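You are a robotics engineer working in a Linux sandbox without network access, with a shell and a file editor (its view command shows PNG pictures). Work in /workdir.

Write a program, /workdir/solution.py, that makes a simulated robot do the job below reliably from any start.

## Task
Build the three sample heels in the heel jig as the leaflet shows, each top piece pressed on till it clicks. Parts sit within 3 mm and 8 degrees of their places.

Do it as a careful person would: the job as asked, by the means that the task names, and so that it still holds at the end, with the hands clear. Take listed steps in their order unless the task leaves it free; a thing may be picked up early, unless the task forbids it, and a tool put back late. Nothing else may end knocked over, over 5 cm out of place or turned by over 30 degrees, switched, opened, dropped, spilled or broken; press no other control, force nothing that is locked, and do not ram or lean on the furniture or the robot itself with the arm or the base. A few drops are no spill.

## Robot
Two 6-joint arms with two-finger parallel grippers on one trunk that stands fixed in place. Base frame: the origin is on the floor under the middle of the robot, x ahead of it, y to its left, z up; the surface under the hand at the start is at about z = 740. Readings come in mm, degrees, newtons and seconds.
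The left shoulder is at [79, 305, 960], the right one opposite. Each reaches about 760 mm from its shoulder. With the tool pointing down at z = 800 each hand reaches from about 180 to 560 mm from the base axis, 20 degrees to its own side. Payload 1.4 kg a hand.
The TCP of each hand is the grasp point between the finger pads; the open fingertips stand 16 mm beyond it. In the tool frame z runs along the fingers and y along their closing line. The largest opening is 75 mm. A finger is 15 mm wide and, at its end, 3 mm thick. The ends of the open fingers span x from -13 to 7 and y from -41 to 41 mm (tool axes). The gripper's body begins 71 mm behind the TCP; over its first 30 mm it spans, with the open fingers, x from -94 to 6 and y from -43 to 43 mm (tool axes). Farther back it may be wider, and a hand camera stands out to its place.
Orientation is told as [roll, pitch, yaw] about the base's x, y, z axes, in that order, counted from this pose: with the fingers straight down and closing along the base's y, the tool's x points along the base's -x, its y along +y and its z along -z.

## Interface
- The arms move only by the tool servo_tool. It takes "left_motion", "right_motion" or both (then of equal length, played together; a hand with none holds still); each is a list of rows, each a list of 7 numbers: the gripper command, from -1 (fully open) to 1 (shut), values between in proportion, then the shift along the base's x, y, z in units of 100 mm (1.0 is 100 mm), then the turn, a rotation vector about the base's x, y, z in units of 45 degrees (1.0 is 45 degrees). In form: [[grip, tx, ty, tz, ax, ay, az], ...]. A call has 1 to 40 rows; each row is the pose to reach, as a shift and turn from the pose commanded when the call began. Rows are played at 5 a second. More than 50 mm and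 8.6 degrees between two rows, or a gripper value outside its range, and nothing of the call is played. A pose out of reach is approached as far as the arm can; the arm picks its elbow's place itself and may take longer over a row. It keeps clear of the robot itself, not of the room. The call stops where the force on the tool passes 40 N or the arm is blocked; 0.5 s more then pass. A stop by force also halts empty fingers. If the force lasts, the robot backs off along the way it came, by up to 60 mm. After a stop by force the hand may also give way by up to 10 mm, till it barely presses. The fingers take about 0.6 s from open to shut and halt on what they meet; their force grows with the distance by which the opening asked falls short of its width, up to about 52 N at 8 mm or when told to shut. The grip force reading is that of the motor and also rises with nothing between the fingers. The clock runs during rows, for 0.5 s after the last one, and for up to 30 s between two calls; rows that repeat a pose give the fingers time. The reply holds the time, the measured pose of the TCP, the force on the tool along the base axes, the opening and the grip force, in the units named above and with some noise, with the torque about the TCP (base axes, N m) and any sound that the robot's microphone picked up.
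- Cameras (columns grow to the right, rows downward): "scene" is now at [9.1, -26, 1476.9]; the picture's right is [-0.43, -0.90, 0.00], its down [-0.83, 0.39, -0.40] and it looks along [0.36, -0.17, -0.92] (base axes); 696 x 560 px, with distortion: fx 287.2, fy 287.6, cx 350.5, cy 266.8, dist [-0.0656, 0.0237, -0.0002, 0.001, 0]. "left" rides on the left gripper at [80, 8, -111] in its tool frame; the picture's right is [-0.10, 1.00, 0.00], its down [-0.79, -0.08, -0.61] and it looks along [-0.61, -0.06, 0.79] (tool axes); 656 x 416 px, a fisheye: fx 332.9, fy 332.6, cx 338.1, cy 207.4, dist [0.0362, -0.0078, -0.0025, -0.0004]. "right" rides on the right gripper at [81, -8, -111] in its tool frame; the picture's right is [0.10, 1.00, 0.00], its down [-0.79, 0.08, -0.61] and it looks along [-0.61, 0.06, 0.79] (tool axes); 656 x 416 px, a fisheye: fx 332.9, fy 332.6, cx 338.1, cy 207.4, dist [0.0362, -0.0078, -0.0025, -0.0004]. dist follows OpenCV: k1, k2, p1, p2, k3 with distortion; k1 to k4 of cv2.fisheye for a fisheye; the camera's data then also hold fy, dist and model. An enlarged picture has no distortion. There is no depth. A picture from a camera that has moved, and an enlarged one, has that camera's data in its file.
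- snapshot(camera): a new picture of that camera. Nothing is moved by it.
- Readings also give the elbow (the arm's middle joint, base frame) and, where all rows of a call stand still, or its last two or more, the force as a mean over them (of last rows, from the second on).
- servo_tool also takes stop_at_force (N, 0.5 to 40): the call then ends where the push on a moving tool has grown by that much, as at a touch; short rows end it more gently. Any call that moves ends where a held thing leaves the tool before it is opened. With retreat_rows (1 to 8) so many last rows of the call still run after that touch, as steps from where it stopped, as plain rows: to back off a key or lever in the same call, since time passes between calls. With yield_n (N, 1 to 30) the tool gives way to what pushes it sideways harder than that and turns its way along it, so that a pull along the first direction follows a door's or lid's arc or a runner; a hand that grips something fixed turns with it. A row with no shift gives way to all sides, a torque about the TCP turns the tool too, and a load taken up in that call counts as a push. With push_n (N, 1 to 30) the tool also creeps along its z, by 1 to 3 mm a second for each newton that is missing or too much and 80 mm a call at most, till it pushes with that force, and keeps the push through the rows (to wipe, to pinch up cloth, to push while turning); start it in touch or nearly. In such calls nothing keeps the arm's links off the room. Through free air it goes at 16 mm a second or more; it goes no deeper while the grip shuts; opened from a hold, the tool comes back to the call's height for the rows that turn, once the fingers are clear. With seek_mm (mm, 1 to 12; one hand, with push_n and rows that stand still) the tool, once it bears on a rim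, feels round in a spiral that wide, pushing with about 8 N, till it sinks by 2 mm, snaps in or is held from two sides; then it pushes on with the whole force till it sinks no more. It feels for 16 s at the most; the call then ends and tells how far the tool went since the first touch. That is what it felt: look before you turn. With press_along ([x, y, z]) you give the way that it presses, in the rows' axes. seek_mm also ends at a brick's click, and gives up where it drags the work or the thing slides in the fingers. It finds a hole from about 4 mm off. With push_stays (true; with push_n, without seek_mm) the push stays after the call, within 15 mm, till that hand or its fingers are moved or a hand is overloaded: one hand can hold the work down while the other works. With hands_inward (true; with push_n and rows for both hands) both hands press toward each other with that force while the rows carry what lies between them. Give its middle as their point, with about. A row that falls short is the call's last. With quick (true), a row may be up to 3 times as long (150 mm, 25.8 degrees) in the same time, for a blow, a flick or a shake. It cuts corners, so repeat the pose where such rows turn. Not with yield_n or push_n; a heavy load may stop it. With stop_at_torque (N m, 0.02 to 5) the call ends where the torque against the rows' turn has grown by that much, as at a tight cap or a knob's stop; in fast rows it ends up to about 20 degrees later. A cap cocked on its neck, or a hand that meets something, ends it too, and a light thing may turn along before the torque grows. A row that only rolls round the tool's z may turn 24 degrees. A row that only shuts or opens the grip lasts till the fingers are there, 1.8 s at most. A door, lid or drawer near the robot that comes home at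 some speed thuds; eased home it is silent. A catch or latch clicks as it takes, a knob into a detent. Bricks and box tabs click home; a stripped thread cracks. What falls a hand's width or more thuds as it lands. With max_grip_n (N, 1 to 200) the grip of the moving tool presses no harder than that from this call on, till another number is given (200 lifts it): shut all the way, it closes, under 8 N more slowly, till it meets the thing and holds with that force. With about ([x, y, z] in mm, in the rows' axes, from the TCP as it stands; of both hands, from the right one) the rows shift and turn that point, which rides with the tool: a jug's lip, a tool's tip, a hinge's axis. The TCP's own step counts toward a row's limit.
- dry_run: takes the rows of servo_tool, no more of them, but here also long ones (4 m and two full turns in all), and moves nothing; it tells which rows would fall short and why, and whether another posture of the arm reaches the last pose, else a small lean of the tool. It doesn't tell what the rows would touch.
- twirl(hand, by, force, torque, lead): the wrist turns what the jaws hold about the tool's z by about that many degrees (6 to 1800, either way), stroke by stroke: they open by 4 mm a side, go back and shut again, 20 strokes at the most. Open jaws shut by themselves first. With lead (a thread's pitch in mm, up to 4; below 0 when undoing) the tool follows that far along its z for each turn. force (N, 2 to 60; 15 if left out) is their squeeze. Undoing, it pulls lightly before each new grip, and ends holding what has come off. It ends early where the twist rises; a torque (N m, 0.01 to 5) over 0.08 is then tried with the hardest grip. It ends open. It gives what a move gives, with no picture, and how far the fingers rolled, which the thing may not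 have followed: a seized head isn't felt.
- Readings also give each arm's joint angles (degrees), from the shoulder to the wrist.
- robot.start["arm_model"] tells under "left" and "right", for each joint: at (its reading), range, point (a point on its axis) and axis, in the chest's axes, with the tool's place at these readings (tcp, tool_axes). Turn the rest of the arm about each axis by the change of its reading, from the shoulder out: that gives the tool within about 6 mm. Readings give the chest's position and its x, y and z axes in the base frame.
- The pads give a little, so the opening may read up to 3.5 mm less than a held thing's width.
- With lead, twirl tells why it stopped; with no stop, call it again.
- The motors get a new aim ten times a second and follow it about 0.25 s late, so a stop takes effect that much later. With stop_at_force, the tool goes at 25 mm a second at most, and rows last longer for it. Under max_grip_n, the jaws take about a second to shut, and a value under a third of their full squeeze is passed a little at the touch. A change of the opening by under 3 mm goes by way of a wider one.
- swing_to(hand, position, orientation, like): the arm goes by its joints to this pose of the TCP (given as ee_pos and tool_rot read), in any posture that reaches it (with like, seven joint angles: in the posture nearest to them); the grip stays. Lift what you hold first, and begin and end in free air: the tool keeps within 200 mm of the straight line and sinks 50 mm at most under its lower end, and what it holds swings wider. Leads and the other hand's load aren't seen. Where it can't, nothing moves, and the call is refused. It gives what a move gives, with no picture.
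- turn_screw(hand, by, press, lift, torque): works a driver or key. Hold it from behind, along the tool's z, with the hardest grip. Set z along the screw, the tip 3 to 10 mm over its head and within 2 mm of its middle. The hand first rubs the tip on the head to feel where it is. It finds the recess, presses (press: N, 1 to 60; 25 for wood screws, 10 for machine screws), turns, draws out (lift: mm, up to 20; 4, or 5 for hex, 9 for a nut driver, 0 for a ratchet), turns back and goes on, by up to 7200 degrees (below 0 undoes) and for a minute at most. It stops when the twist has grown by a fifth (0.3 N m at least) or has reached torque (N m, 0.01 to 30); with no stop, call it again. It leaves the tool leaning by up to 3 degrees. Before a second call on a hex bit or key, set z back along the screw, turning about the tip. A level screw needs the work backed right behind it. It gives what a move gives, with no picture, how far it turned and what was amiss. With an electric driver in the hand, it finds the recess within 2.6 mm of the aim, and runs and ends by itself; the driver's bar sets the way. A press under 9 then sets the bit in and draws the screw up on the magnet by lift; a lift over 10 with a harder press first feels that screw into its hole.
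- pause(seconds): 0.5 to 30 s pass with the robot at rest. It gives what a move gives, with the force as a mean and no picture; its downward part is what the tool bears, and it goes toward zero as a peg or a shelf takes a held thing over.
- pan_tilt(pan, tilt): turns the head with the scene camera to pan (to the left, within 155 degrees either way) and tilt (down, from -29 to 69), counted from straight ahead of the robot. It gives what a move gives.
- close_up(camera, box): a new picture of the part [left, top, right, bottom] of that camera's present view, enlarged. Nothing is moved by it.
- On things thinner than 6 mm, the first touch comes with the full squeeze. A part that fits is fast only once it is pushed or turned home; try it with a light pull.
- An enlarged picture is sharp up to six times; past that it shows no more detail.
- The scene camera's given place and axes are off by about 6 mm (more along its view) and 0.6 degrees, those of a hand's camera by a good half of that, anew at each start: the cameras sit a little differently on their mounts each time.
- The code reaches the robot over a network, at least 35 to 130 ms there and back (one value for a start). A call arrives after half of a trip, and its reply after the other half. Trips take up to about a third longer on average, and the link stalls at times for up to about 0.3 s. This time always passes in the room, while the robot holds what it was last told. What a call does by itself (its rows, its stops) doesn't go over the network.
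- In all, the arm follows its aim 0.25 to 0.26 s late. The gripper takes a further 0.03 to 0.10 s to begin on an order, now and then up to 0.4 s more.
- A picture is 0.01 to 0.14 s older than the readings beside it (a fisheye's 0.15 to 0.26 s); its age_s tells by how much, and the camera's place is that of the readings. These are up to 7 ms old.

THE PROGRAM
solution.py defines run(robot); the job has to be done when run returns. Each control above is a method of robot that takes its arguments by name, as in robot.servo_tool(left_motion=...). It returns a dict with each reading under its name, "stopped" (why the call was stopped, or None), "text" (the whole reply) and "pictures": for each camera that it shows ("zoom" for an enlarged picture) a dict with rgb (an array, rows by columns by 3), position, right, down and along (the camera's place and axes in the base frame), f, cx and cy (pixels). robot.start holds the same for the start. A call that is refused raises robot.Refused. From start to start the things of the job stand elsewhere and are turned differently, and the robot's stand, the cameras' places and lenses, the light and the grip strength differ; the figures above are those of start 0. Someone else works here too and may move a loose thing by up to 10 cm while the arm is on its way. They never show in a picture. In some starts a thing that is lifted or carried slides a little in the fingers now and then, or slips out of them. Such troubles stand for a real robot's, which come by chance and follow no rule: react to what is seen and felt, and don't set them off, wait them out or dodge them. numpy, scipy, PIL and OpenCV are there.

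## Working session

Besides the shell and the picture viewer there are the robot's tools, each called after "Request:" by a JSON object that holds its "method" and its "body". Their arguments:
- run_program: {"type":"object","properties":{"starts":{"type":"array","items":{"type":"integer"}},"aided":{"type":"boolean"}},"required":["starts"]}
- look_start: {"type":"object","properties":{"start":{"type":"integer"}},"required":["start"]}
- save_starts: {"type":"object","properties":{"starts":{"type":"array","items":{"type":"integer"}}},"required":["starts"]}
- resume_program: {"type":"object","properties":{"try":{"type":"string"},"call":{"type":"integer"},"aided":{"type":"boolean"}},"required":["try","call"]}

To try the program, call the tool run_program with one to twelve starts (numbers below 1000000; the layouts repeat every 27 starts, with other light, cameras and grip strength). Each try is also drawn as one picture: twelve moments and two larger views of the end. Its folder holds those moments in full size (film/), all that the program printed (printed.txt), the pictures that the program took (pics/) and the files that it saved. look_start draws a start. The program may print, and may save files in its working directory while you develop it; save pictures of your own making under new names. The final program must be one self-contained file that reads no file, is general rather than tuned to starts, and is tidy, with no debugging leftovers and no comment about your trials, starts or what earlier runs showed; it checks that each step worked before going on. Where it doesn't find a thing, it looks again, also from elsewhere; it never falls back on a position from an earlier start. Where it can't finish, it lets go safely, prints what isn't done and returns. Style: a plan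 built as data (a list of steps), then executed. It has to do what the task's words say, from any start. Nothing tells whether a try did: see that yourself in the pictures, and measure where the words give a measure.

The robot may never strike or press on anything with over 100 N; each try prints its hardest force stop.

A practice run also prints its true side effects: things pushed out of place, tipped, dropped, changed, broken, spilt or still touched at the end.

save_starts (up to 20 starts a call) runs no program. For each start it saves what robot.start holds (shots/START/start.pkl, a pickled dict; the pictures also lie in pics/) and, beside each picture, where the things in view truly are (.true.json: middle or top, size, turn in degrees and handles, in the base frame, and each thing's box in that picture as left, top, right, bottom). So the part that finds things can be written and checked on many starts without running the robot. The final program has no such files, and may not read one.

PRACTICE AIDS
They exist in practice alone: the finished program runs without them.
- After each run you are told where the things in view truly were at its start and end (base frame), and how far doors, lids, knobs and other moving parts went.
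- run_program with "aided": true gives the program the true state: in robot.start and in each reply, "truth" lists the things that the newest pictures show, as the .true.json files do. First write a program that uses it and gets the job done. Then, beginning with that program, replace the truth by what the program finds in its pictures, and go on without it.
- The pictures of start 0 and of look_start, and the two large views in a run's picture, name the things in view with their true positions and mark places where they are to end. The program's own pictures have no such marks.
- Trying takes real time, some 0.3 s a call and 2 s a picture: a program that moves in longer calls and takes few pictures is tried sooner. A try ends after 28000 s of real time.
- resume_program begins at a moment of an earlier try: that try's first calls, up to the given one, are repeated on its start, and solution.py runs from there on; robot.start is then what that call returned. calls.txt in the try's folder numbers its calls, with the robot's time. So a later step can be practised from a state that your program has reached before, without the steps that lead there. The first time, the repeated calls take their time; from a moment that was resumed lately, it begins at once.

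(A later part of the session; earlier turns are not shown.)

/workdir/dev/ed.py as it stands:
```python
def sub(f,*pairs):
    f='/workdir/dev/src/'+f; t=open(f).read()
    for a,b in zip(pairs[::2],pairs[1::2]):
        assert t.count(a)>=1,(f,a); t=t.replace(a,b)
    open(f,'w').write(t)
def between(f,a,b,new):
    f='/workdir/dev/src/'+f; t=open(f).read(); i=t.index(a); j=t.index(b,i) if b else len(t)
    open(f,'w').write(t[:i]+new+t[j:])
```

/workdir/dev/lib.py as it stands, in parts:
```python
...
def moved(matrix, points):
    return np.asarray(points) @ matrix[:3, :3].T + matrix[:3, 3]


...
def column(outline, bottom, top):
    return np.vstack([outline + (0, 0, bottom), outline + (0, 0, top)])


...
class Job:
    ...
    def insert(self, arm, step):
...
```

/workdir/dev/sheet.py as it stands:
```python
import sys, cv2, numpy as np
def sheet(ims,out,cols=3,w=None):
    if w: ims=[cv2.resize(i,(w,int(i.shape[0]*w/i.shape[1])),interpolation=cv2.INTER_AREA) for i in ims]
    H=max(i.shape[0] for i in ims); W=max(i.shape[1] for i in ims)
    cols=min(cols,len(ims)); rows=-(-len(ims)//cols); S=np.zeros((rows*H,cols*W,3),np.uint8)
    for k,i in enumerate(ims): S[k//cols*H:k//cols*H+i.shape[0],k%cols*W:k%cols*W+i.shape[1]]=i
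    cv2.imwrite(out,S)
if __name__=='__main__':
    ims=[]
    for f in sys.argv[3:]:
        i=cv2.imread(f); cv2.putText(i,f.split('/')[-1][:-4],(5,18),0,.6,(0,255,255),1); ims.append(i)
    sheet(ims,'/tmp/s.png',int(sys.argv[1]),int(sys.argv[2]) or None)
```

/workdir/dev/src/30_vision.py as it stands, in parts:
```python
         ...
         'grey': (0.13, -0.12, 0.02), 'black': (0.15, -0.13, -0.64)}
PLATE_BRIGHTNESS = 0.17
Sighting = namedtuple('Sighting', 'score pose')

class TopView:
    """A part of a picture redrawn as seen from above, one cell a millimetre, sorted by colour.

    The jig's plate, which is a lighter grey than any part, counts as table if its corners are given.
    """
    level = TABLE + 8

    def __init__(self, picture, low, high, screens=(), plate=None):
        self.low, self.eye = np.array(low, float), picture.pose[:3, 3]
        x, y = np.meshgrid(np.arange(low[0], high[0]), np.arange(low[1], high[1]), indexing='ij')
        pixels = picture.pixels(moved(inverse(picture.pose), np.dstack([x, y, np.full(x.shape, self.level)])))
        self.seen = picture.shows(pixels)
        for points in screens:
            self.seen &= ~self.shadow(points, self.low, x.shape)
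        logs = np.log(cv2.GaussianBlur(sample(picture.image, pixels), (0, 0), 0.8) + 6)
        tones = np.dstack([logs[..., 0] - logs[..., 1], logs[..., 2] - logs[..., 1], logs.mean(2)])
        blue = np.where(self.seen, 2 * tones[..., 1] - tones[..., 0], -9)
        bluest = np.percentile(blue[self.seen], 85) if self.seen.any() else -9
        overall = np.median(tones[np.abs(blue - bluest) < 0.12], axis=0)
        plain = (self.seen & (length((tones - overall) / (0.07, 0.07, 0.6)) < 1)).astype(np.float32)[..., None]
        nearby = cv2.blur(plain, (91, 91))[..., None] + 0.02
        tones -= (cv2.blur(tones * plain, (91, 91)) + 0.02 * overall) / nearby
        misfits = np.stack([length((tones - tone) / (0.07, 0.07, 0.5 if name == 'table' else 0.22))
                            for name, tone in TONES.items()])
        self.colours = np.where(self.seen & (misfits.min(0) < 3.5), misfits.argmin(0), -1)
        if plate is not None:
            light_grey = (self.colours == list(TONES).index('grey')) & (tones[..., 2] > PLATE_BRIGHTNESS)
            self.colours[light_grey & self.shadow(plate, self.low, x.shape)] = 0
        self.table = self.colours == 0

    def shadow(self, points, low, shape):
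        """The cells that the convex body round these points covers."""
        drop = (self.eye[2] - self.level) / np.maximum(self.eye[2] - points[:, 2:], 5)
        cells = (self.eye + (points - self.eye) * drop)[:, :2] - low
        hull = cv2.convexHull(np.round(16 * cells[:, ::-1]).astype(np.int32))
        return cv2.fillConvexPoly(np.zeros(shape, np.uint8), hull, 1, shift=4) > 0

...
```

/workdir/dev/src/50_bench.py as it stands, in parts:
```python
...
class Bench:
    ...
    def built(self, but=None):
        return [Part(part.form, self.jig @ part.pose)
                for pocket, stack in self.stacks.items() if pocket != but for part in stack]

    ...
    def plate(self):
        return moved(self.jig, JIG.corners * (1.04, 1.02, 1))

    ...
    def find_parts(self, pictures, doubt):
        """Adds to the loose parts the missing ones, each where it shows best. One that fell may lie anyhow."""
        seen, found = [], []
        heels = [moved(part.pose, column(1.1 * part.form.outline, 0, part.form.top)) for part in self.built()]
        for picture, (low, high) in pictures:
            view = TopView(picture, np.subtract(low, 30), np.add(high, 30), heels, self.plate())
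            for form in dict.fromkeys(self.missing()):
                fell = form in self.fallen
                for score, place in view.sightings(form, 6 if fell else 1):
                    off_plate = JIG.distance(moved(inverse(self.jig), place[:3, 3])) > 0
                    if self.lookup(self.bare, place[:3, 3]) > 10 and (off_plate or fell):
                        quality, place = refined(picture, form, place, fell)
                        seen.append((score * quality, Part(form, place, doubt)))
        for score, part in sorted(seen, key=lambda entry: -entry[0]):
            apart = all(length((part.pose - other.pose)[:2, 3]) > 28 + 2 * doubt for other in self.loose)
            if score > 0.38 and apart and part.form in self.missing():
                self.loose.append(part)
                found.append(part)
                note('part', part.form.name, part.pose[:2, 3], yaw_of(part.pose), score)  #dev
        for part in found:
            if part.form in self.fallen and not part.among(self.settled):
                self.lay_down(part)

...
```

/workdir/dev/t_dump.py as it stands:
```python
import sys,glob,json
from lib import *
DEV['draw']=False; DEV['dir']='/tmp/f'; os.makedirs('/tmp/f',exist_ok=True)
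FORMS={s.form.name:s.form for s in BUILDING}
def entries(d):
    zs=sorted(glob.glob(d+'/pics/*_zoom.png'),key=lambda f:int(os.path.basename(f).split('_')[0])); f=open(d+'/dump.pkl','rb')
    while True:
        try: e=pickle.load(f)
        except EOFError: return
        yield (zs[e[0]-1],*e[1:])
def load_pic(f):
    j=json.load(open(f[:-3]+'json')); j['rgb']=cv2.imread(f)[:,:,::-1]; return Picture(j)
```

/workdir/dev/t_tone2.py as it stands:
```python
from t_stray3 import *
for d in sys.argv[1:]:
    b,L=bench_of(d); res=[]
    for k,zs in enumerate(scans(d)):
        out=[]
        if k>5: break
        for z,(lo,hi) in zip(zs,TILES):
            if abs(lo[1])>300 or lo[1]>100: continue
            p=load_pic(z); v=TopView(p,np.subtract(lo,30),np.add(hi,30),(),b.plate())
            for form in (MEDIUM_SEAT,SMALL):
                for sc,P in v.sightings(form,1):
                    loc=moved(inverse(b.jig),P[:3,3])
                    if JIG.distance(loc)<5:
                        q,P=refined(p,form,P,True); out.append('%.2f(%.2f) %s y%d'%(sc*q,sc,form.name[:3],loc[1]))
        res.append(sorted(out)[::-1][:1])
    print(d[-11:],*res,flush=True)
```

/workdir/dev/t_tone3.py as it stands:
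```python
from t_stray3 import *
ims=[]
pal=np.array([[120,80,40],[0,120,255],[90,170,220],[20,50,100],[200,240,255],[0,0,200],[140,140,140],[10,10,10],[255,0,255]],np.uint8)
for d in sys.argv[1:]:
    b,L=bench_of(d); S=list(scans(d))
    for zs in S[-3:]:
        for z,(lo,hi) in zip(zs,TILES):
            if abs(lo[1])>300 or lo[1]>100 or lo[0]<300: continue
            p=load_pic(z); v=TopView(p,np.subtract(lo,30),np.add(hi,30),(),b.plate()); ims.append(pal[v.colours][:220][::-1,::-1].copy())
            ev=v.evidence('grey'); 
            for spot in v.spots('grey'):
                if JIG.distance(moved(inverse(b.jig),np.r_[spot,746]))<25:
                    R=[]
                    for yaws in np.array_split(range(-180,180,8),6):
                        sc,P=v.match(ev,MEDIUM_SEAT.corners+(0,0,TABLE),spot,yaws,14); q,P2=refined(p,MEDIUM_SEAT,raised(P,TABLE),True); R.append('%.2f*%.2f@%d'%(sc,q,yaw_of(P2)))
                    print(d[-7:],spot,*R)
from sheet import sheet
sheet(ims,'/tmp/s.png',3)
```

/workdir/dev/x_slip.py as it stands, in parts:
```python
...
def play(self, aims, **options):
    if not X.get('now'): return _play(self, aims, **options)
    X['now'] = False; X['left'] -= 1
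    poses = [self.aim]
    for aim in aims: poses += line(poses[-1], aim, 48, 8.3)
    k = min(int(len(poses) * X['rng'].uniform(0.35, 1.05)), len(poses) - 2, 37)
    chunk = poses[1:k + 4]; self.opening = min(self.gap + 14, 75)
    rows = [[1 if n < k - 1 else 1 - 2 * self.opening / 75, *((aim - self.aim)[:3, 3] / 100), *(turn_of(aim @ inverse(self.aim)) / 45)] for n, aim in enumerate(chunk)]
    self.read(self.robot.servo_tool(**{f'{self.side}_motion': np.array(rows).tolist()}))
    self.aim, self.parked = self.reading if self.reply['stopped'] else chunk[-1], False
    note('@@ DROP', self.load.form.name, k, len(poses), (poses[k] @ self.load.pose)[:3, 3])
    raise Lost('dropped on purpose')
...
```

View /tmp/s.png

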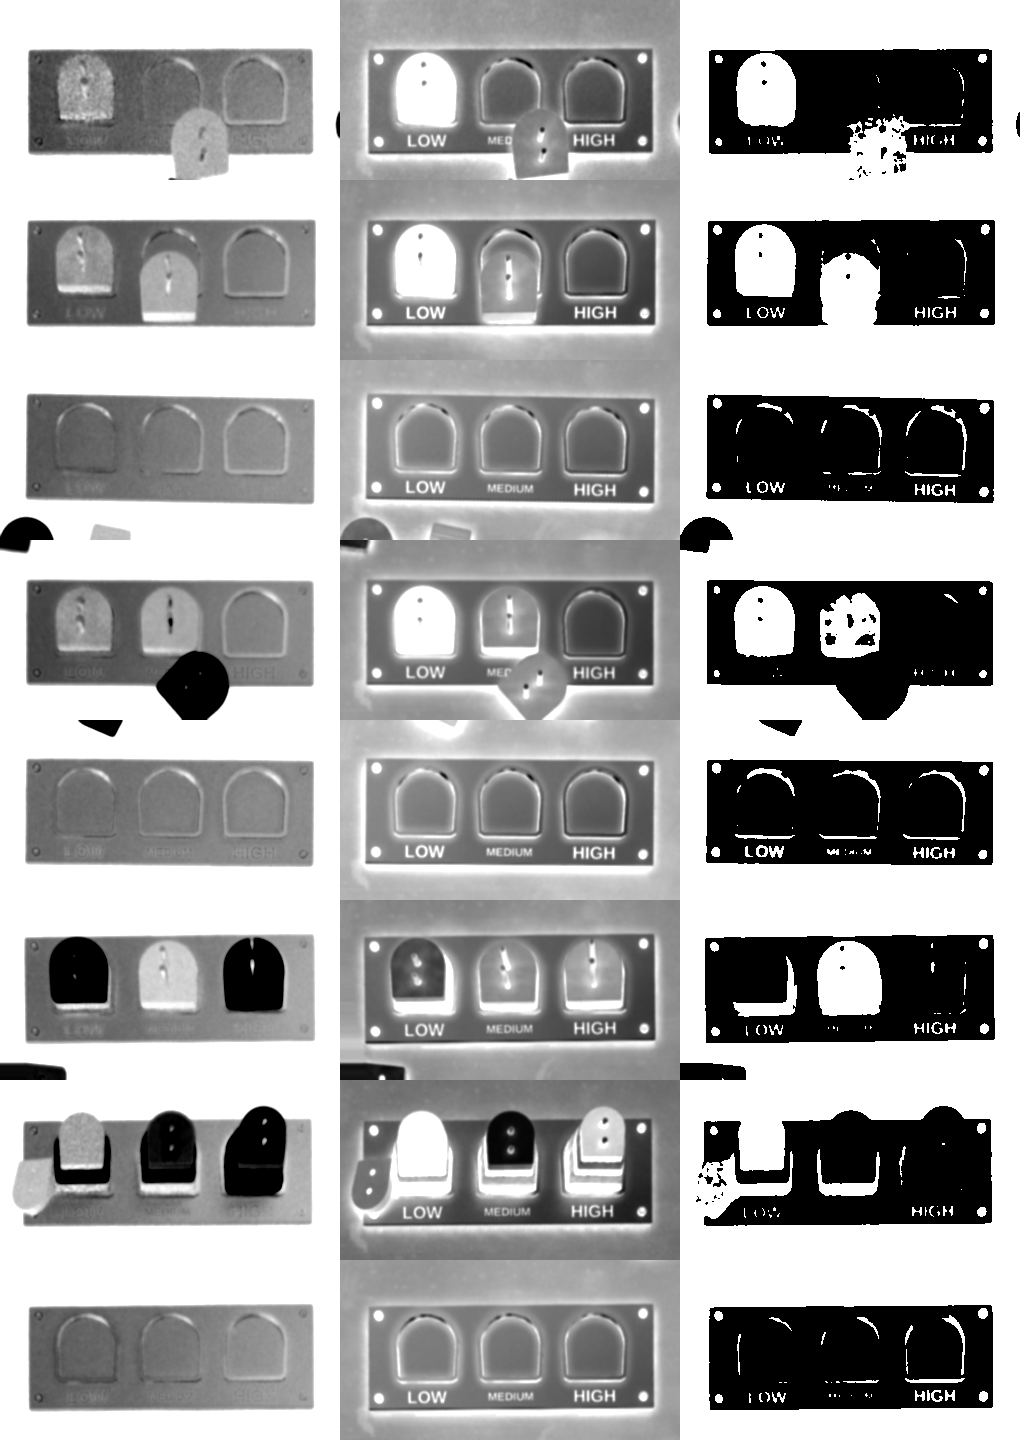

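```bash
cd /workdir/dev; python3 - <<'E'
import sys; sys.path.insert(0,'/workdir/dev')
from ed import *
between('30_vision.py','''        if plate is not None:''','''        self.table = self.colours == 0''','''        on_plate = plate is not None and self.shadow(plate, self.low, x.shape) & self.seen & (tones[..., 2] > -0.3)
        if np.any(on_plate):
            self.colours[on_plate & (np.abs(blue - np.median(blue[on_plate])) < 0.05)] = 0
''')
sub('30_vision.py',"PLATE_BRIGHTNESS = 0.17\n","","which is a lighter grey than any part,","whose grey is less blue than that of the parts,")
E
python3 build.py lib; python3 t_tone3.py ../runs/038_start13 ../runs/038_start18;  (python3 t_tone2.py ../runs/032_start* ../runs/035_start* > /tmp/a.txt &  python3 t_tone2.py ../runs/036_start* ../runs/037_start* ../runs/028_start4* > /tmp/b.txt; wait); cat /tmp/a.txt /tmp/b.txt
```

```text
1746 lines
start13 [467. -78.] 0.72*0.71@-173 0.71*0.61@-80 0.83*0.91@6 0.80*0.86@5 0.75*0.63@93 0.72*0.63@168
start13 [474.  45.] 0.17*0.62@-175 0.21*0.62@-89 0.20*0.72@1 0.19*0.52@14 0.22*0.54@92 0.17*0.52@118
start13 [549.  -6.] 0.39*0.61@-176 0.38*0.57@-84 0.35*0.62@2 0.36*0.55@59 0.39*0.51@94 0.38*0.62@172
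start13 [549.  81.] 0.38*0.55@-179 0.37*0.57@-90 0.34*0.64@-2 0.32*0.58@0 0.34*0.53@90 0.36*0.60@176
start13 [469. -75.] 0.71*0.61@-175 0.69*0.58@-81 0.82*0.91@6 0.79*0.89@6 0.74*0.58@89 0.71*0.67@159
start13 [478.  47.] 0.17*0.60@-174 0.20*0.53@-89 0.19*0.68@2 0.19*0.59@54 0.21*0.59@90 0.18*0.55@129
start13 [553.  -4.] 0.39*0.63@-177 0.35*0.61@-84 0.32*0.57@-13 0.32*0.54@69 0.36*0.52@91 0.35*0.51@175
start13 [554.  81.] 0.38*0.59@-179 0.37*0.58@-90 0.33*0.67@-2 0.32*0.61@5 0.35*0.55@90 0.36*0.66@179
start13 [462. -80.] 0.71*0.73@-173 0.70*0.60@-76 0.81*0.92@6 0.79*0.76@6 0.75*0.60@94 0.71*0.66@169
start13 [469.  44.] 0.16*0.50@-114 0.20*0.57@-92 0.20*0.70@2 0.18*0.56@63 0.23*0.68@102 0.17*0.55@122
start13 [544. -12.] 0.43*0.59@-176 0.43*0.49@-90 0.41*0.63@9 0.41*0.63@11 0.43*0.50@99 0.41*0.56@164
start13 [544.  80.] 0.38*0.59@-178 0.38*0.62@-90 0.35*0.70@-4 0.33*0.58@2 0.35*0.53@89 0.37*0.58@176
start18 [480.  91.] 0.21*0.49@-130 0.23*0.50@-91 0.23*0.66@2 0.21*0.51@51 0.26*0.49@92 0.21*0.52@116
start18 [497.  -4.] 0.60*0.75@178 0.61*0.59@-104 0.68*0.85@-1 0.65*0.90@0 0.61*0.56@67 0.61*0.75@178
start18 [541. 130.] 0.42*0.56@-179 0.43*0.46@-91 0.42*0.59@-4 0.40*0.60@-3 0.39*0.43@95 0.42*0.55@-179
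start18 [553.  40.] 0.37*0.55@179 0.36*0.42@-86 0.32*0.56@0 0.32*0.58@3 0.35*0.48@95 0.35*0.54@178
start18 [481.  92.] 0.22*0.49@-127 0.25*0.45@-90 0.25*0.59@8 0.23*0.56@8 0.28*0.48@93 0.22*0.41@134
start18 [499.  -4.] 0.60*0.75@-179 0.60*0.52@-97 0.67*0.88@0 0.64*0.93@1 0.61*0.59@64 0.61*0.74@179
start18 [544. 131.] 0.42*0.61@-179 0.43*0.52@-91 0.43*0.56@-4 0.41*0.54@-2 0.40*0.51@86 0.42*0.61@-179
start18 [555.  39.] 0.37*0.57@-175 0.37*0.51@-80 0.33*0.56@3 0.33*0.56@4 0.36*0.49@99 0.35*0.55@172
start18 [477.  90.] 0.22*0.49@-146 0.23*0.49@-92 0.23*0.63@2 0.22*0.49@38 0.26*0.51@93 0.22*0.47@128
start18 [494.  -5.] 0.60*0.74@-179 0.58*0.60@-57 0.66*0.92@0 0.64*0.92@0 0.59*0.57@70 0.60*0.75@178
start18 [537. 130.] 0.41*0.55@-179 0.42*0.51@-90 0.43*0.64@-2 0.40*0.58@0 0.39*0.48@100 0.40*0.54@179
start18 [551.  39.] 0.40*0.49@-178 0.37*0.56@-85 0.34*0.49@1 0.33*0.51@10 0.37*0.49@92 0.37*0.51@-179
032_start45 ['0.28(0.55) med y-122'] ['0.36(0.54) med y-120']
032_start46 ['0.36(0.63) med y-120']
032_start54 [] ['0.14(0.43) sma y123'] ['0.16(0.41) sma y123']
032_start55 []
032_start56 ['0.28(0.53) med y74'] ['0.26(0.50) med y75']
032_start57 ['0.26(0.55) med y121']
035_start20 ['0.34(0.55) med y-119'] ['0.34(0.56) med y-121'] ['0.37(0.56) med y-119'] ['0.35(0.56) med y-120'] ['0.35(0.59) med y-120'] ['0.39(0.56) med y-120']
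035_start22 ['0.31(0.60) med y-121'] ['0.30(0.67) med y-121'] ['0.40(0.64) med y-119'] ['0.35(0.62) med y-119'] ['0.73(0.79) med y1'] ['0.72(0.78) med y0']
/035_start3 ['0.35(0.51) med y81'] ['0.36(0.50) med y118'] ['0.34(0.51) med y120'] ['0.37(0.56) med y116'] ['0.34(0.50) med y76'] ['0.33(0.51) med y83']
/035_start9 ['0.44(0.63) med y117'] ['0.34(0.57) med y119'] ['0.41(0.61) med y119'] ['0.44(0.61) med y118'] ['0.42(0.62) med y118'] ['0.36(0.56) med y118']
036_start12 ['0.29(0.47) med y119'] ['0.46(0.71) med y-8'] ['0.29(0.45) med y-123'] ['0.35(0.49) med y-121'] ['0.47(0.59) sma y-5'] ['0.45(0.61) sma y-7']
036_start23 ['0.29(0.51) med y71'] ['0.27(0.55) med y118'] ['0.53(0.56) med y-1'] ['0.53(0.54) med y-2'] ['0.48(0.55) med y-1'] ['0.48(0.51) med y0']
036_start25 ['0.30(0.43) med y112'] ['0.33(0.47) med y98'] ['0.31(0.48) med y118'] ['0.31(0.48) med y115'] ['0.31(0.50) med y120'] ['0.32(0.49) med y118']
/036_start9 ['0.43(0.62) med y118'] ['0.36(0.56) med y118'] ['0.48(0.64) med y-4'] ['0.36(0.55) med y-117'] ['0.36(0.54) med y-117'] ['0.36(0.55) med y-116']
037_start12 ['0.30(0.46) med y119'] ['0.45(0.67) med y-9'] ['0.29(0.43) med y-123'] ['0.29(0.48) med y-120'] ['0.45(0.59) sma y-7'] ['0.44(0.58) sma y-7']
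037_start21 ['0.35(0.61) med y-121'] ['0.67(0.75) med y1'] ['0.38(0.58) med y-119'] ['0.38(0.58) med y-119'] ['0.54(0.67) sma y5'] ['0.53(0.67) sma y5']
037_start23 ['0.31(0.51) med y72'] ['0.28(0.53) med y74'] ['0.24(0.44) med y118'] ['0.53(0.58) med y-1'] ['0.65(0.72) med y-2'] ['0.33(0.55) med y-117']
037_start25 ['0.28(0.51) med y112'] ['0.33(0.48) med y122'] ['0.33(0.55) med y125'] ['0.32(0.51) med y122'] ['0.33(0.52) med y122'] ['0.45(0.64) med y1']
028_start42 ['0.31(0.62) med y-119'] ['0.32(0.59) med y-119']
028_start43 []
```

```bash
cd /workdir/dev; python3 - <<'E'
import sys; sys.path.insert(0,'/workdir/dev')
from ed import *
sub('50_bench.py','''        heels = [moved(part.pose, column(1.1 * part.form.outline, 0, part.form.top)) for part in self.built()]
''','''        screens = [moved(part.pose, column(1.1 * part.form.outline, 0, part.form.top)) for part in self.built()]
        screens += [] if self.fallen else [self.plate()]
''','heels, self.plate())','screens, self.plate())')
E
sed -i 's/uniform(0.35, 1.05)/uniform(0.5, 1.1)/' x_slip.py; python3 build.py x_slip.py; sed -n '/def forget_loose/,/def lookup/p' src/50_bench.py
```

```text
1778 lines
    def forget_loose(self):
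        """Counts the loose parts as missing, but for those known to be in a pocket, where they hardly show."""
        self.settled = [part for part in self.loose if not part.perched()]
        self.loose = [part for part in self.loose if self.in_pocket(part) and part.doubt < 5]

    def find_parts(self, pictures, doubt):
        """Adds to the loose parts the missing ones, each where it shows best. One that fell may lie anyhow."""
        seen, found = [], []
        screens = [moved(part.pose, column(1.1 * part.form.outline, 0, part.form.top)) for part in self.built()]
        screens += [] if self.fallen else [self.plate()]
        for picture, (low, high) in pictures:
            view = TopView(picture, np.subtract(low, 30), np.add(high, 30), screens, self.plate())
            for form in dict.fromkeys(self.missing()):
                fell = form in self.fallen
                for score, place in view.sightings(form, 6 if fell else 1):
                    off_plate = JIG.distance(moved(inverse(self.jig), place[:3, 3])) > 0
                    if self.lookup(self.bare, place[:3, 3]) > 10 and (off_plate or fell):
                        quality, place = refined(picture, form, place, fell)
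                        seen.append((score * quality, Part(form, place, doubt)))
        for score, part in sorted(seen, key=lambda entry: -entry[0]):
            apart = all(length((part.pose - other.pose)[:2, 3]) > 28 + 2 * doubt for other in self.loose)
            if score > 0.38 and apart and part.form in self.missing():
                self.loose.append(part)
                found.append(part)
                note('part', part.form.name, part.pose[:2, 3], yaw_of(part.pose), score)  #dev
        for part in found:
            if part.form in self.fallen and not part.among(self.settled):
                self.lay_down(part)

    def lay_down(self, part):
        """Lays a part that fell on what is under it. A part that it now hides is still there."""
        for old in self.settled:
            if old.form in self.missing() and not old.among(self.loose) and part.heights_over(old).any():
                self.loose.append(Part(old.form, old.pose, 4.0))
        ground = TABLE + np.max([part.heights_over(thing) for thing in self.around(part)], 0)
        part.pose = raised(part.pose, (ground - moved(part.pose, part.form.sole)[:, 2]).max())
        part.doubt = max(part.doubt, 4.0)
        note('PERCHED', part.form.name, part.pose[:3, 3], turn_of(lying(0, 0, -yaw_of(part.pose)) @ part.pose))  #dev

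    @staticmethod
    def lookup(table, points):
```

Request:
{"method": "run_program", "body": {"starts": [13,18,2,7,16]}}

```text
start 13: the program ran to its end; ended at 455 s after 218 calls; force stops 0; side effects: none; picture: runs/039_start13/film.png
truly, at the start (base frame, mm): low heel seat middle [342.0, 110.0, 758.0], turned -42.0 degrees; large lift middle [529.0, 289.0, 744.0], turned 39.0 degrees; middling lift middle [403.0, 298.0, 744.0], turned 66.0 degrees; medium heel seat middle [288.0, -160.0, 762.0], turned 35.0 degrees; large lift middle [507.0, -343.0, 744.0], turned 98.0 degrees; middling lift middle [703.0, 361.0, 744.0], turned 54.0 degrees; small lift middle [316.0, -13.0, 744.0], turned 20.0 degrees; high heel seat middle [385.0, -287.0, 766.0], turned 42.0 degrees; large lift middle [495.0, -238.0, 744.0], turned 51.0 degrees; middling lift middle [499.0, -498.0, 744.0], turned 155.0 degrees; small lift middle [406.0, -51.0, 744.0], turned 70.0 degrees; tiny lift middle [332.0, 201.0, 744.0], turned -45.0 degrees; top piece middle [591.0, -290.0, 744.0], turned 114.0 degrees; top piece middle [644.0, -167.0, 744.0], turned -48.0 degrees; top piece middle [608.0, 64.0, 744.0], turned -69.0 degrees
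truly, at the end (base frame, mm): low heel seat middle [523.0, 44.0, 766.0], turned -90.0 degrees; large lift middle [529.0, 289.0, 744.0], turned 39.0 degrees; middling lift middle [403.0, 298.0, 744.0], turned 66.0 degrees; medium heel seat middle [523.0, -40.0, 770.0], turned -90.0 degrees; large lift middle [507.0, -343.0, 744.0], turned 98.0 degrees; middling lift middle [703.0, 361.0, 744.0], turned 54.0 degrees; small lift middle [316.0, -13.0, 744.0], turned 20.0 degrees; high heel seat middle [523.0, -125.0, 774.0], turned -90.0 degrees; large lift middle [495.0, -238.0, 744.0], turned 51.0 degrees; middling lift middle [499.0, -498.0, 744.0], turned 155.0 degrees; small lift middle [406.0, -51.0, 744.0], turned 70.0 degrees; tiny lift middle [332.0, 201.0, 744.0], turned -45.0 degrees; top piece middle [591.0, -290.0, 744.0], turned 114.0 degrees; top piece middle [342.0, -466.0, 744.0], turned -61.0 degrees; top piece middle [607.0, 137.0, 744.0], turned -63.0 degrees
Trouble: the orange top piece is not where it was.
Trouble: dropped on purpose.
Trouble: dropped on purpose.
Trouble: dropped on purpose.
Trouble: dropped on purpose.
Trouble: dropped on purpose.
Trouble: dropped on purpose.
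The three heels are built.

start 18: the program ran to its end; ended at 921 s after 511 calls; force stops 0; side effects: none; picture: runs/039_start18/film.png
truly, at the start (base frame, mm): low heel seat middle [348.0, 307.0, 758.0], turned -74.0 degrees; large lift middle [640.0, 331.0, 744.0], turned -106.0 degrees; middling lift middle [651.0, 111.0, 744.0], turned 177.0 degrees; medium heel seat middle [291.0, -143.0, 762.0], turned -179.0 degrees; large lift middle [645.0, 5.0, 744.0], turned 1.0 degrees; middling lift middle [506.0, 408.0, 744.0], turned 26.0 degrees; small lift middle [380.0, 71.0, 744.0], turned 80.0 degrees; high heel seat middle [617.0, -309.0, 766.0], turned 2.0 degrees; large lift middle [388.0, -71.0, 744.0], turned -102.0 degrees; middling lift middle [494.0, -298.0, 744.0], turned 120.0 degrees; small lift middle [361.0, -209.0, 744.0], turned -10.0 degrees; tiny lift middle [395.0, 400.0, 744.0], turned -31.0 degrees; top piece middle [501.0, -425.0, 744.0], turned 82.0 degrees; top piece middle [639.0, -74.0, 744.0], turned 179.0 degrees; top piece middle [306.0, 200.0, 744.0], turned -56.0 degrees
truly, at the end (base frame, mm): low heel seat middle [524.0, 95.0, 766.0], turned -90.0 degrees; large lift middle [640.0, 331.0, 744.0], turned -106.0 degrees; middling lift middle [679.0, 183.0, 744.0], turned 175.0 degrees; medium heel seat middle [314.0, -144.0, 756.0], turned 57.0 degrees; large lift middle [437.0, 552.0, 744.0], turned -31.0 degrees; middling lift middle [506.0, 408.0, 744.0], turned 26.0 degrees; small lift middle [380.0, 71.0, 744.0], turned 80.0 degrees; high heel seat middle [617.0, -309.0, 766.0], turned 2.0 degrees; large lift middle [387.0, -70.0, 744.0], turned -100.0 degrees; middling lift middle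 [494.0, -298.0, 744.0], turned 120.0 degrees; small lift middle [361.0, -209.0, 744.0], turned -10.0 degrees; tiny lift middle [395.0, 400.0, 744.0], turned -31.0 degrees; top piece middle [501.0, -425.0, 744.0], turned 82.0 degrees; top piece middle [349.0, -499.0, 744.0], turned -166.0 degrees; top piece middle [306.0, 200.0, 744.0], turned -56.0 degrees
Trouble: the middling lift is not where it was.
Trouble: dropped on purpose.
Trouble: the medium heel seat was not found.
Trouble: the medium heel seat was not found.
Trouble: the medium heel seat was not found.
Trouble: the medium heel seat was not found.
Trouble: the medium heel seat was not found.
Trouble: the medium heel seat was not found.
Trouble: the medium heel seat was not found.
Trouble: the medium heel seat was not found.
Not done: the medium heel seat of the MEDIUM heel.
Not done: the high heel seat of the HIGH heel.

start 2: the program ran to its end; ended at 323 s after 158 calls; force stops 0; side effects: none; picture: runs/039_start2/film.png
truly, at the start (base frame, mm): low heel seat middle [430.0, 360.0, 758.0], turned 89.0 degrees; large lift middle [650.0, 194.0, 744.0], turned -11.0 degrees; middling lift middle [289.0, 380.0, 744.0], turned -32.0 degrees; medium heel seat middle [688.0, -245.0, 762.0], turned -8.0 degrees; large lift middle [521.0, -343.0, 744.0], turned -32.0 degrees; middling lift middle [604.0, 74.0, 744.0], turned 147.0 degrees; small lift middle [343.0, 202.0, 744.0], turned 110.0 degrees; high heel seat middle [366.0, -135.0, 766.0], turned 52.0 degrees; large lift middle [357.0, 87.0, 744.0], turned 128.0 degrees; middling lift middle [477.0, -464.0, 744.0], turned 0.0 degrees; small lift middle [276.0, -58.0, 744.0], turned 158.0 degrees; tiny lift middle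 [593.0, 320.0, 744.0], turned 155.0 degrees; top piece middle [312.0, -433.0, 744.0], turned 118.0 degrees; top piece middle [403.0, -270.0, 744.0], turned 117.0 degrees; top piece middle [436.0, 170.0, 744.0], turned 128.0 degrees
truly, at the end (base frame, mm): low heel seat middle [473.0, 44.0, 766.0], turned -90.0 degrees; large lift middle [650.0, 194.0, 744.0], turned -11.0 degrees; middling lift middle [289.0, 380.0, 744.0], turned -32.0 degrees; medium heel seat middle [474.0, -40.0, 770.0], turned -90.0 degrees; large lift middle [521.0, -343.0, 744.0], turned -32.0 degrees; middling lift middle [410.0, 489.0, 744.0], turned -106.0 degrees; small lift middle [343.0, 202.0, 744.0], turned 110.0 degrees; high heel seat middle [473.0, -125.0, 774.0], turned -90.0 degrees; large lift middle [357.0, 87.0, 744.0], turned 128.0 degrees; middling lift middle [475.0, -465.0, 744.0], turned 1.0 degrees; small lift middle [276.0, -58.0, 744.0], turned 158.0 degrees; tiny lift middle [593.0, 320.0, 744.0], turned 155.0 degrees; top piece middle [312.0, -433.0, 744.0], turned 118.0 degrees; top piece middle [403.0, -270.0, 744.0], turned 117.0 degrees; top piece middle [436.0, 170.0, 744.0], turned 128.0 degrees
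Trouble: dropped on purpose.
Trouble: dropped on purpose.
Trouble: dropped on purpose.
The three heels are built.

start 7: the program ran to its end; ended at 517 s after 238 calls; force stops 0; side effects: none; picture: runs/039_start7/film.png
truly, at the start (base frame, mm): low heel seat middle [247.0, -77.0, 758.0], turned -135.0 degrees; large lift middle [557.0, 150.0, 744.0], turned -162.0 degrees; middling lift middle [456.0, 188.0, 744.0], turned 22.0 degrees; medium heel seat middle [332.0, -196.0, 762.0], turned 165.0 degrees; large lift middle [591.0, -153.0, 744.0], turned -144.0 degrees; middling lift middle [357.0, -55.0, 744.0], turned 175.0 degrees; small lift middle [586.0, 15.0, 744.0], turned -71.0 degrees; high heel seat middle [429.0, -423.0, 766.0], turned 19.0 degrees; large lift middle [267.0, 197.0, 744.0], turned 97.0 degrees; middling lift middle [518.0, -482.0, 744.0], turned 4.0 degrees; small lift middle [296.0, -555.0, 744.0], turned 129.0 degrees; tiny lift middle [466.0, 322.0, 744.0], turned 93.0 degrees; top piece middle [285.0, -408.0, 744.0], turned -152.0 degrees; top piece middle [604.0, -322.0, 744.0], turned -72.0 degrees; top piece middle [360.0, 62.0, 744.0], turned 102.0 degrees
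truly, at the end (base frame, mm): low heel seat middle [474.0, -5.0, 766.0], turned -90.0 degrees; large lift middle [557.0, 150.0, 744.0], turned -162.0 degrees; middling lift middle [456.0, 188.0, 744.0], turned 22.0 degrees; medium heel seat middle [284.0, -37.0, 756.0], turned 1.0 degrees; large lift middle [415.0, -539.0, 744.0], turned -150.0 degrees; middling lift middle [357.0, -54.0, 744.0], turned 174.0 degrees; small lift middle [381.0, -300.0, 744.0], turned -31.0 degrees; high heel seat middle [429.0, -423.0, 766.0], turned 19.0 degrees; large lift middle [267.0, 197.0, 744.0], turned 97.0 degrees; middling lift middle [518.0, -482.0, 744.0], turned 4.0 degrees; small lift middle [296.0, -555.0, 744.0], turned 129.0 degrees; tiny lift middle [466.0, 322.0, 744.0], turned 93.0 degrees; top piece middle [285.0, -408.0, 744.0], turned -152.0 degrees; top piece middle [604.0, -322.0, 744.0], turned -72.0 degrees; top piece middle [360.0, 62.0, 744.0], turned 102.0 degrees
Trouble: dropped on purpose.
Trouble: dropped on purpose.
Trouble: dropped on purpose.
Trouble: dropped on purpose.
Trouble: dropped on purpose.
Trouble: dropped on purpose.
Trouble: the medium heel seat is not where it was.
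Trouble: the medium heel seat is not where it was.
Trouble: the medium heel seat is not where it was.
Trouble: the medium heel seat is not where it was.
Trouble: the medium heel seat is not where it was.
Trouble: the medium heel seat is not where it was.
Not done: the medium heel seat of the MEDIUM heel.
Not done: the high heel seat of the HIGH heel.

start 16: the program ran to its end; ended at 1075 s after 640 calls; force stops 0; side effects: none; picture: runs/039_start16/film.png
truly, at the start (base frame, mm): low heel seat middle [292.0, 106.0, 758.0], turned 19.0 degrees; large lift middle [574.0, 137.0, 744.0], turned -8.0 degrees; middling lift middle [519.0, 286.0, 744.0], turned -86.0 degrees; medium heel seat middle [599.0, -157.0, 762.0], turned -101.0 degrees; large lift middle [421.0, -401.0, 744.0], turned 16.0 degrees; middling lift middle [383.0, 142.0, 744.0], turned 60.0 degrees; small lift middle [346.0, 364.0, 744.0], turned 152.0 degrees; high heel seat middle [581.0, -18.0, 766.0], turned -26.0 degrees; large lift middle [337.0, -154.0, 744.0], turned 62.0 degrees; middling lift middle [440.0, -503.0, 744.0], turned -159.0 degrees; small lift middle [323.0, -484.0, 744.0], turned 139.0 degrees; tiny lift middle [659.0, 151.0, 744.0], turned -112.0 degrees; top piece middle [316.0, -351.0, 744.0], turned -10.0 degrees; top piece middle [556.0, -302.0, 744.0], turned -139.0 degrees; top piece middle [310.0, 18.0, 744.0], turned -179.0 degrees
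truly, at the end (base frame, mm): low heel seat middle [472.0, -5.0, 766.0], turned -90.0 degrees; large lift middle [574.0, 137.0, 744.0], turned -8.0 degrees; middling lift middle [519.0, 286.0, 744.0], turned -86.0 degrees; medium heel seat middle [622.0, -163.0, 756.0], turned 64.0 degrees; large lift middle [421.0, -401.0, 744.0], turned 16.0 degrees; middling lift middle [383.0, 142.0, 744.0], turned 60.0 degrees; small lift middle [346.0, 364.0, 744.0], turned 152.0 degrees; high heel seat middle [549.0, -427.0, 766.0], turned -134.0 degrees; large lift middle [337.0, -154.0, 744.0], turned 62.0 degrees; middling lift middle [440.0, -503.0, 744.0], turned -159.0 degrees; small lift middle [323.0, -484.0, 744.0], turned 139.0 degrees; tiny lift middle [659.0, 151.0, 744.0], turned -112.0 degrees; top piece middle [316.0, -351.0, 744.0], turned -10.0 degrees; top piece middle [556.0, -302.0, 744.0], turned -139.0 degrees; top piece middle [310.0, 18.0, 744.0], turned -179.0 degrees
Trouble: the right arm was stopped (stopped in row 8 (right hand): the held thing left the tool).
Trouble: the right arm was stopped (stopped in row 13 (right hand): the held thing left the tool).
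Trouble: dropped on purpose.
Trouble: dropped on purpose.
Trouble: the medium heel seat was not found.
Trouble: the medium heel seat was not found.
Trouble: the medium heel seat was not found.
Trouble: the medium heel seat was not found.
Trouble: the medium heel seat was not found.
Trouble: the medium heel seat was not found.
Trouble: the medium heel seat was not found.
Trouble: the medium heel seat was not found.
Trouble: the medium heel seat was not found.
Not done: the medium heel seat of the MEDIUM heel.
Not done: the high heel seat of the HIGH heel.
```

```bash
cd /workdir/dev; ls; ls src; wc -l src/*; cp -r src src_039; ls /workdir | head -80
```

```text
__pycache__
base0.py
build.py
cal0.py
cal1.py
cal2.py
cal3.py
cal4.py
cal5.py
cal6.py
cal7.py
cal8.py
cam0.py
ctx.sh
ed.py
kin.py
lib.py
lib_027.py
lib_030.py
lib_031.py
lib_a.py
lib_b.py
lib_c.py
lib_q.py
plot.py
rep.sh
sheet.py
solution_dev_032.py
src
src_024
src_027
src_030
src_031
src_032
stat1.py
t_cmp.py
t_cmp2.py
t_dump.py
t_err.py
t_groove.py
t_home.py
t_last.py
t_leaf.py
t_load.py
t_merit.py
t_pick.py
t_plan.py
t_pocket.py
t_replay.py
t_replay2.py
t_show.py
t_sight.py
t_sight2.py
t_sight3.py
t_sight4.py
t_sight5.py
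t_stray.py
t_stray2.py
t_stray3.py
t_stray4.py
t_survey.py
t_tone.py
t_tone2.py
t_tone3.py
t_tone4.py
t_way.py
t_zone.py
x_caps.py
x_case.py
x_drag.py
x_drop.py
x_heads.py
x_joint.py
x_noise.py
x_pinch.py
x_plate.py
x_ribs.py
x_slip.py
x_survey.py
10_base.py
15_dev.py
20_models.py
30_vision.py
35_leaflet.py
40_arm.py
50_bench.py
60_routes.py
70_job.py
  121 src/10_base.py
   20 src/15_dev.py
  198 src/20_models.py
  270 src/30_vision.py
   33 src/35_leaflet.py
  306 src/40_arm.py
  183 src/50_bench.py
  164 src/60_routes.py
  436 src/70_job.py
 1731 total
dev
pics
runs
shots
solution.py
start0
```

```bash
cd /workdir/dev; cat t_last.py; python3 t_last.py 039_start18,314,-144 039_start7,284,-37 039_start16,622,-163
```

```text
import sys,glob,json,os
from t_dump import *
from sheet import sheet
ims=[]
for a in sys.argv[1:]:
    d,x,y=a.split(','); P=np.array([float(x),float(y),750.]); got=0
    for f in sorted(glob.glob('../runs/'+d+'/pics/*_zoom.png'),key=lambda f:-int(os.path.basename(f).split('_')[0])):
        p=load_pic(f)
        if p.pose[2,3]<1300: continue
        u=p.pixels(moved(inverse(p.pose),P[None]))[0].astype(int)
        if (u>60).all() and (u<p.size-60).all():
            im=cv2.imread(f)[max(u[1]-80,0):u[1]+80,max(u[0]-80,0):u[0]+80]; ims.append(cv2.resize(im,(400,400),interpolation=cv2.INTER_CUBIC)); break
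cv2.imwrite('/tmp/s.png',np.hstack(ims))
```

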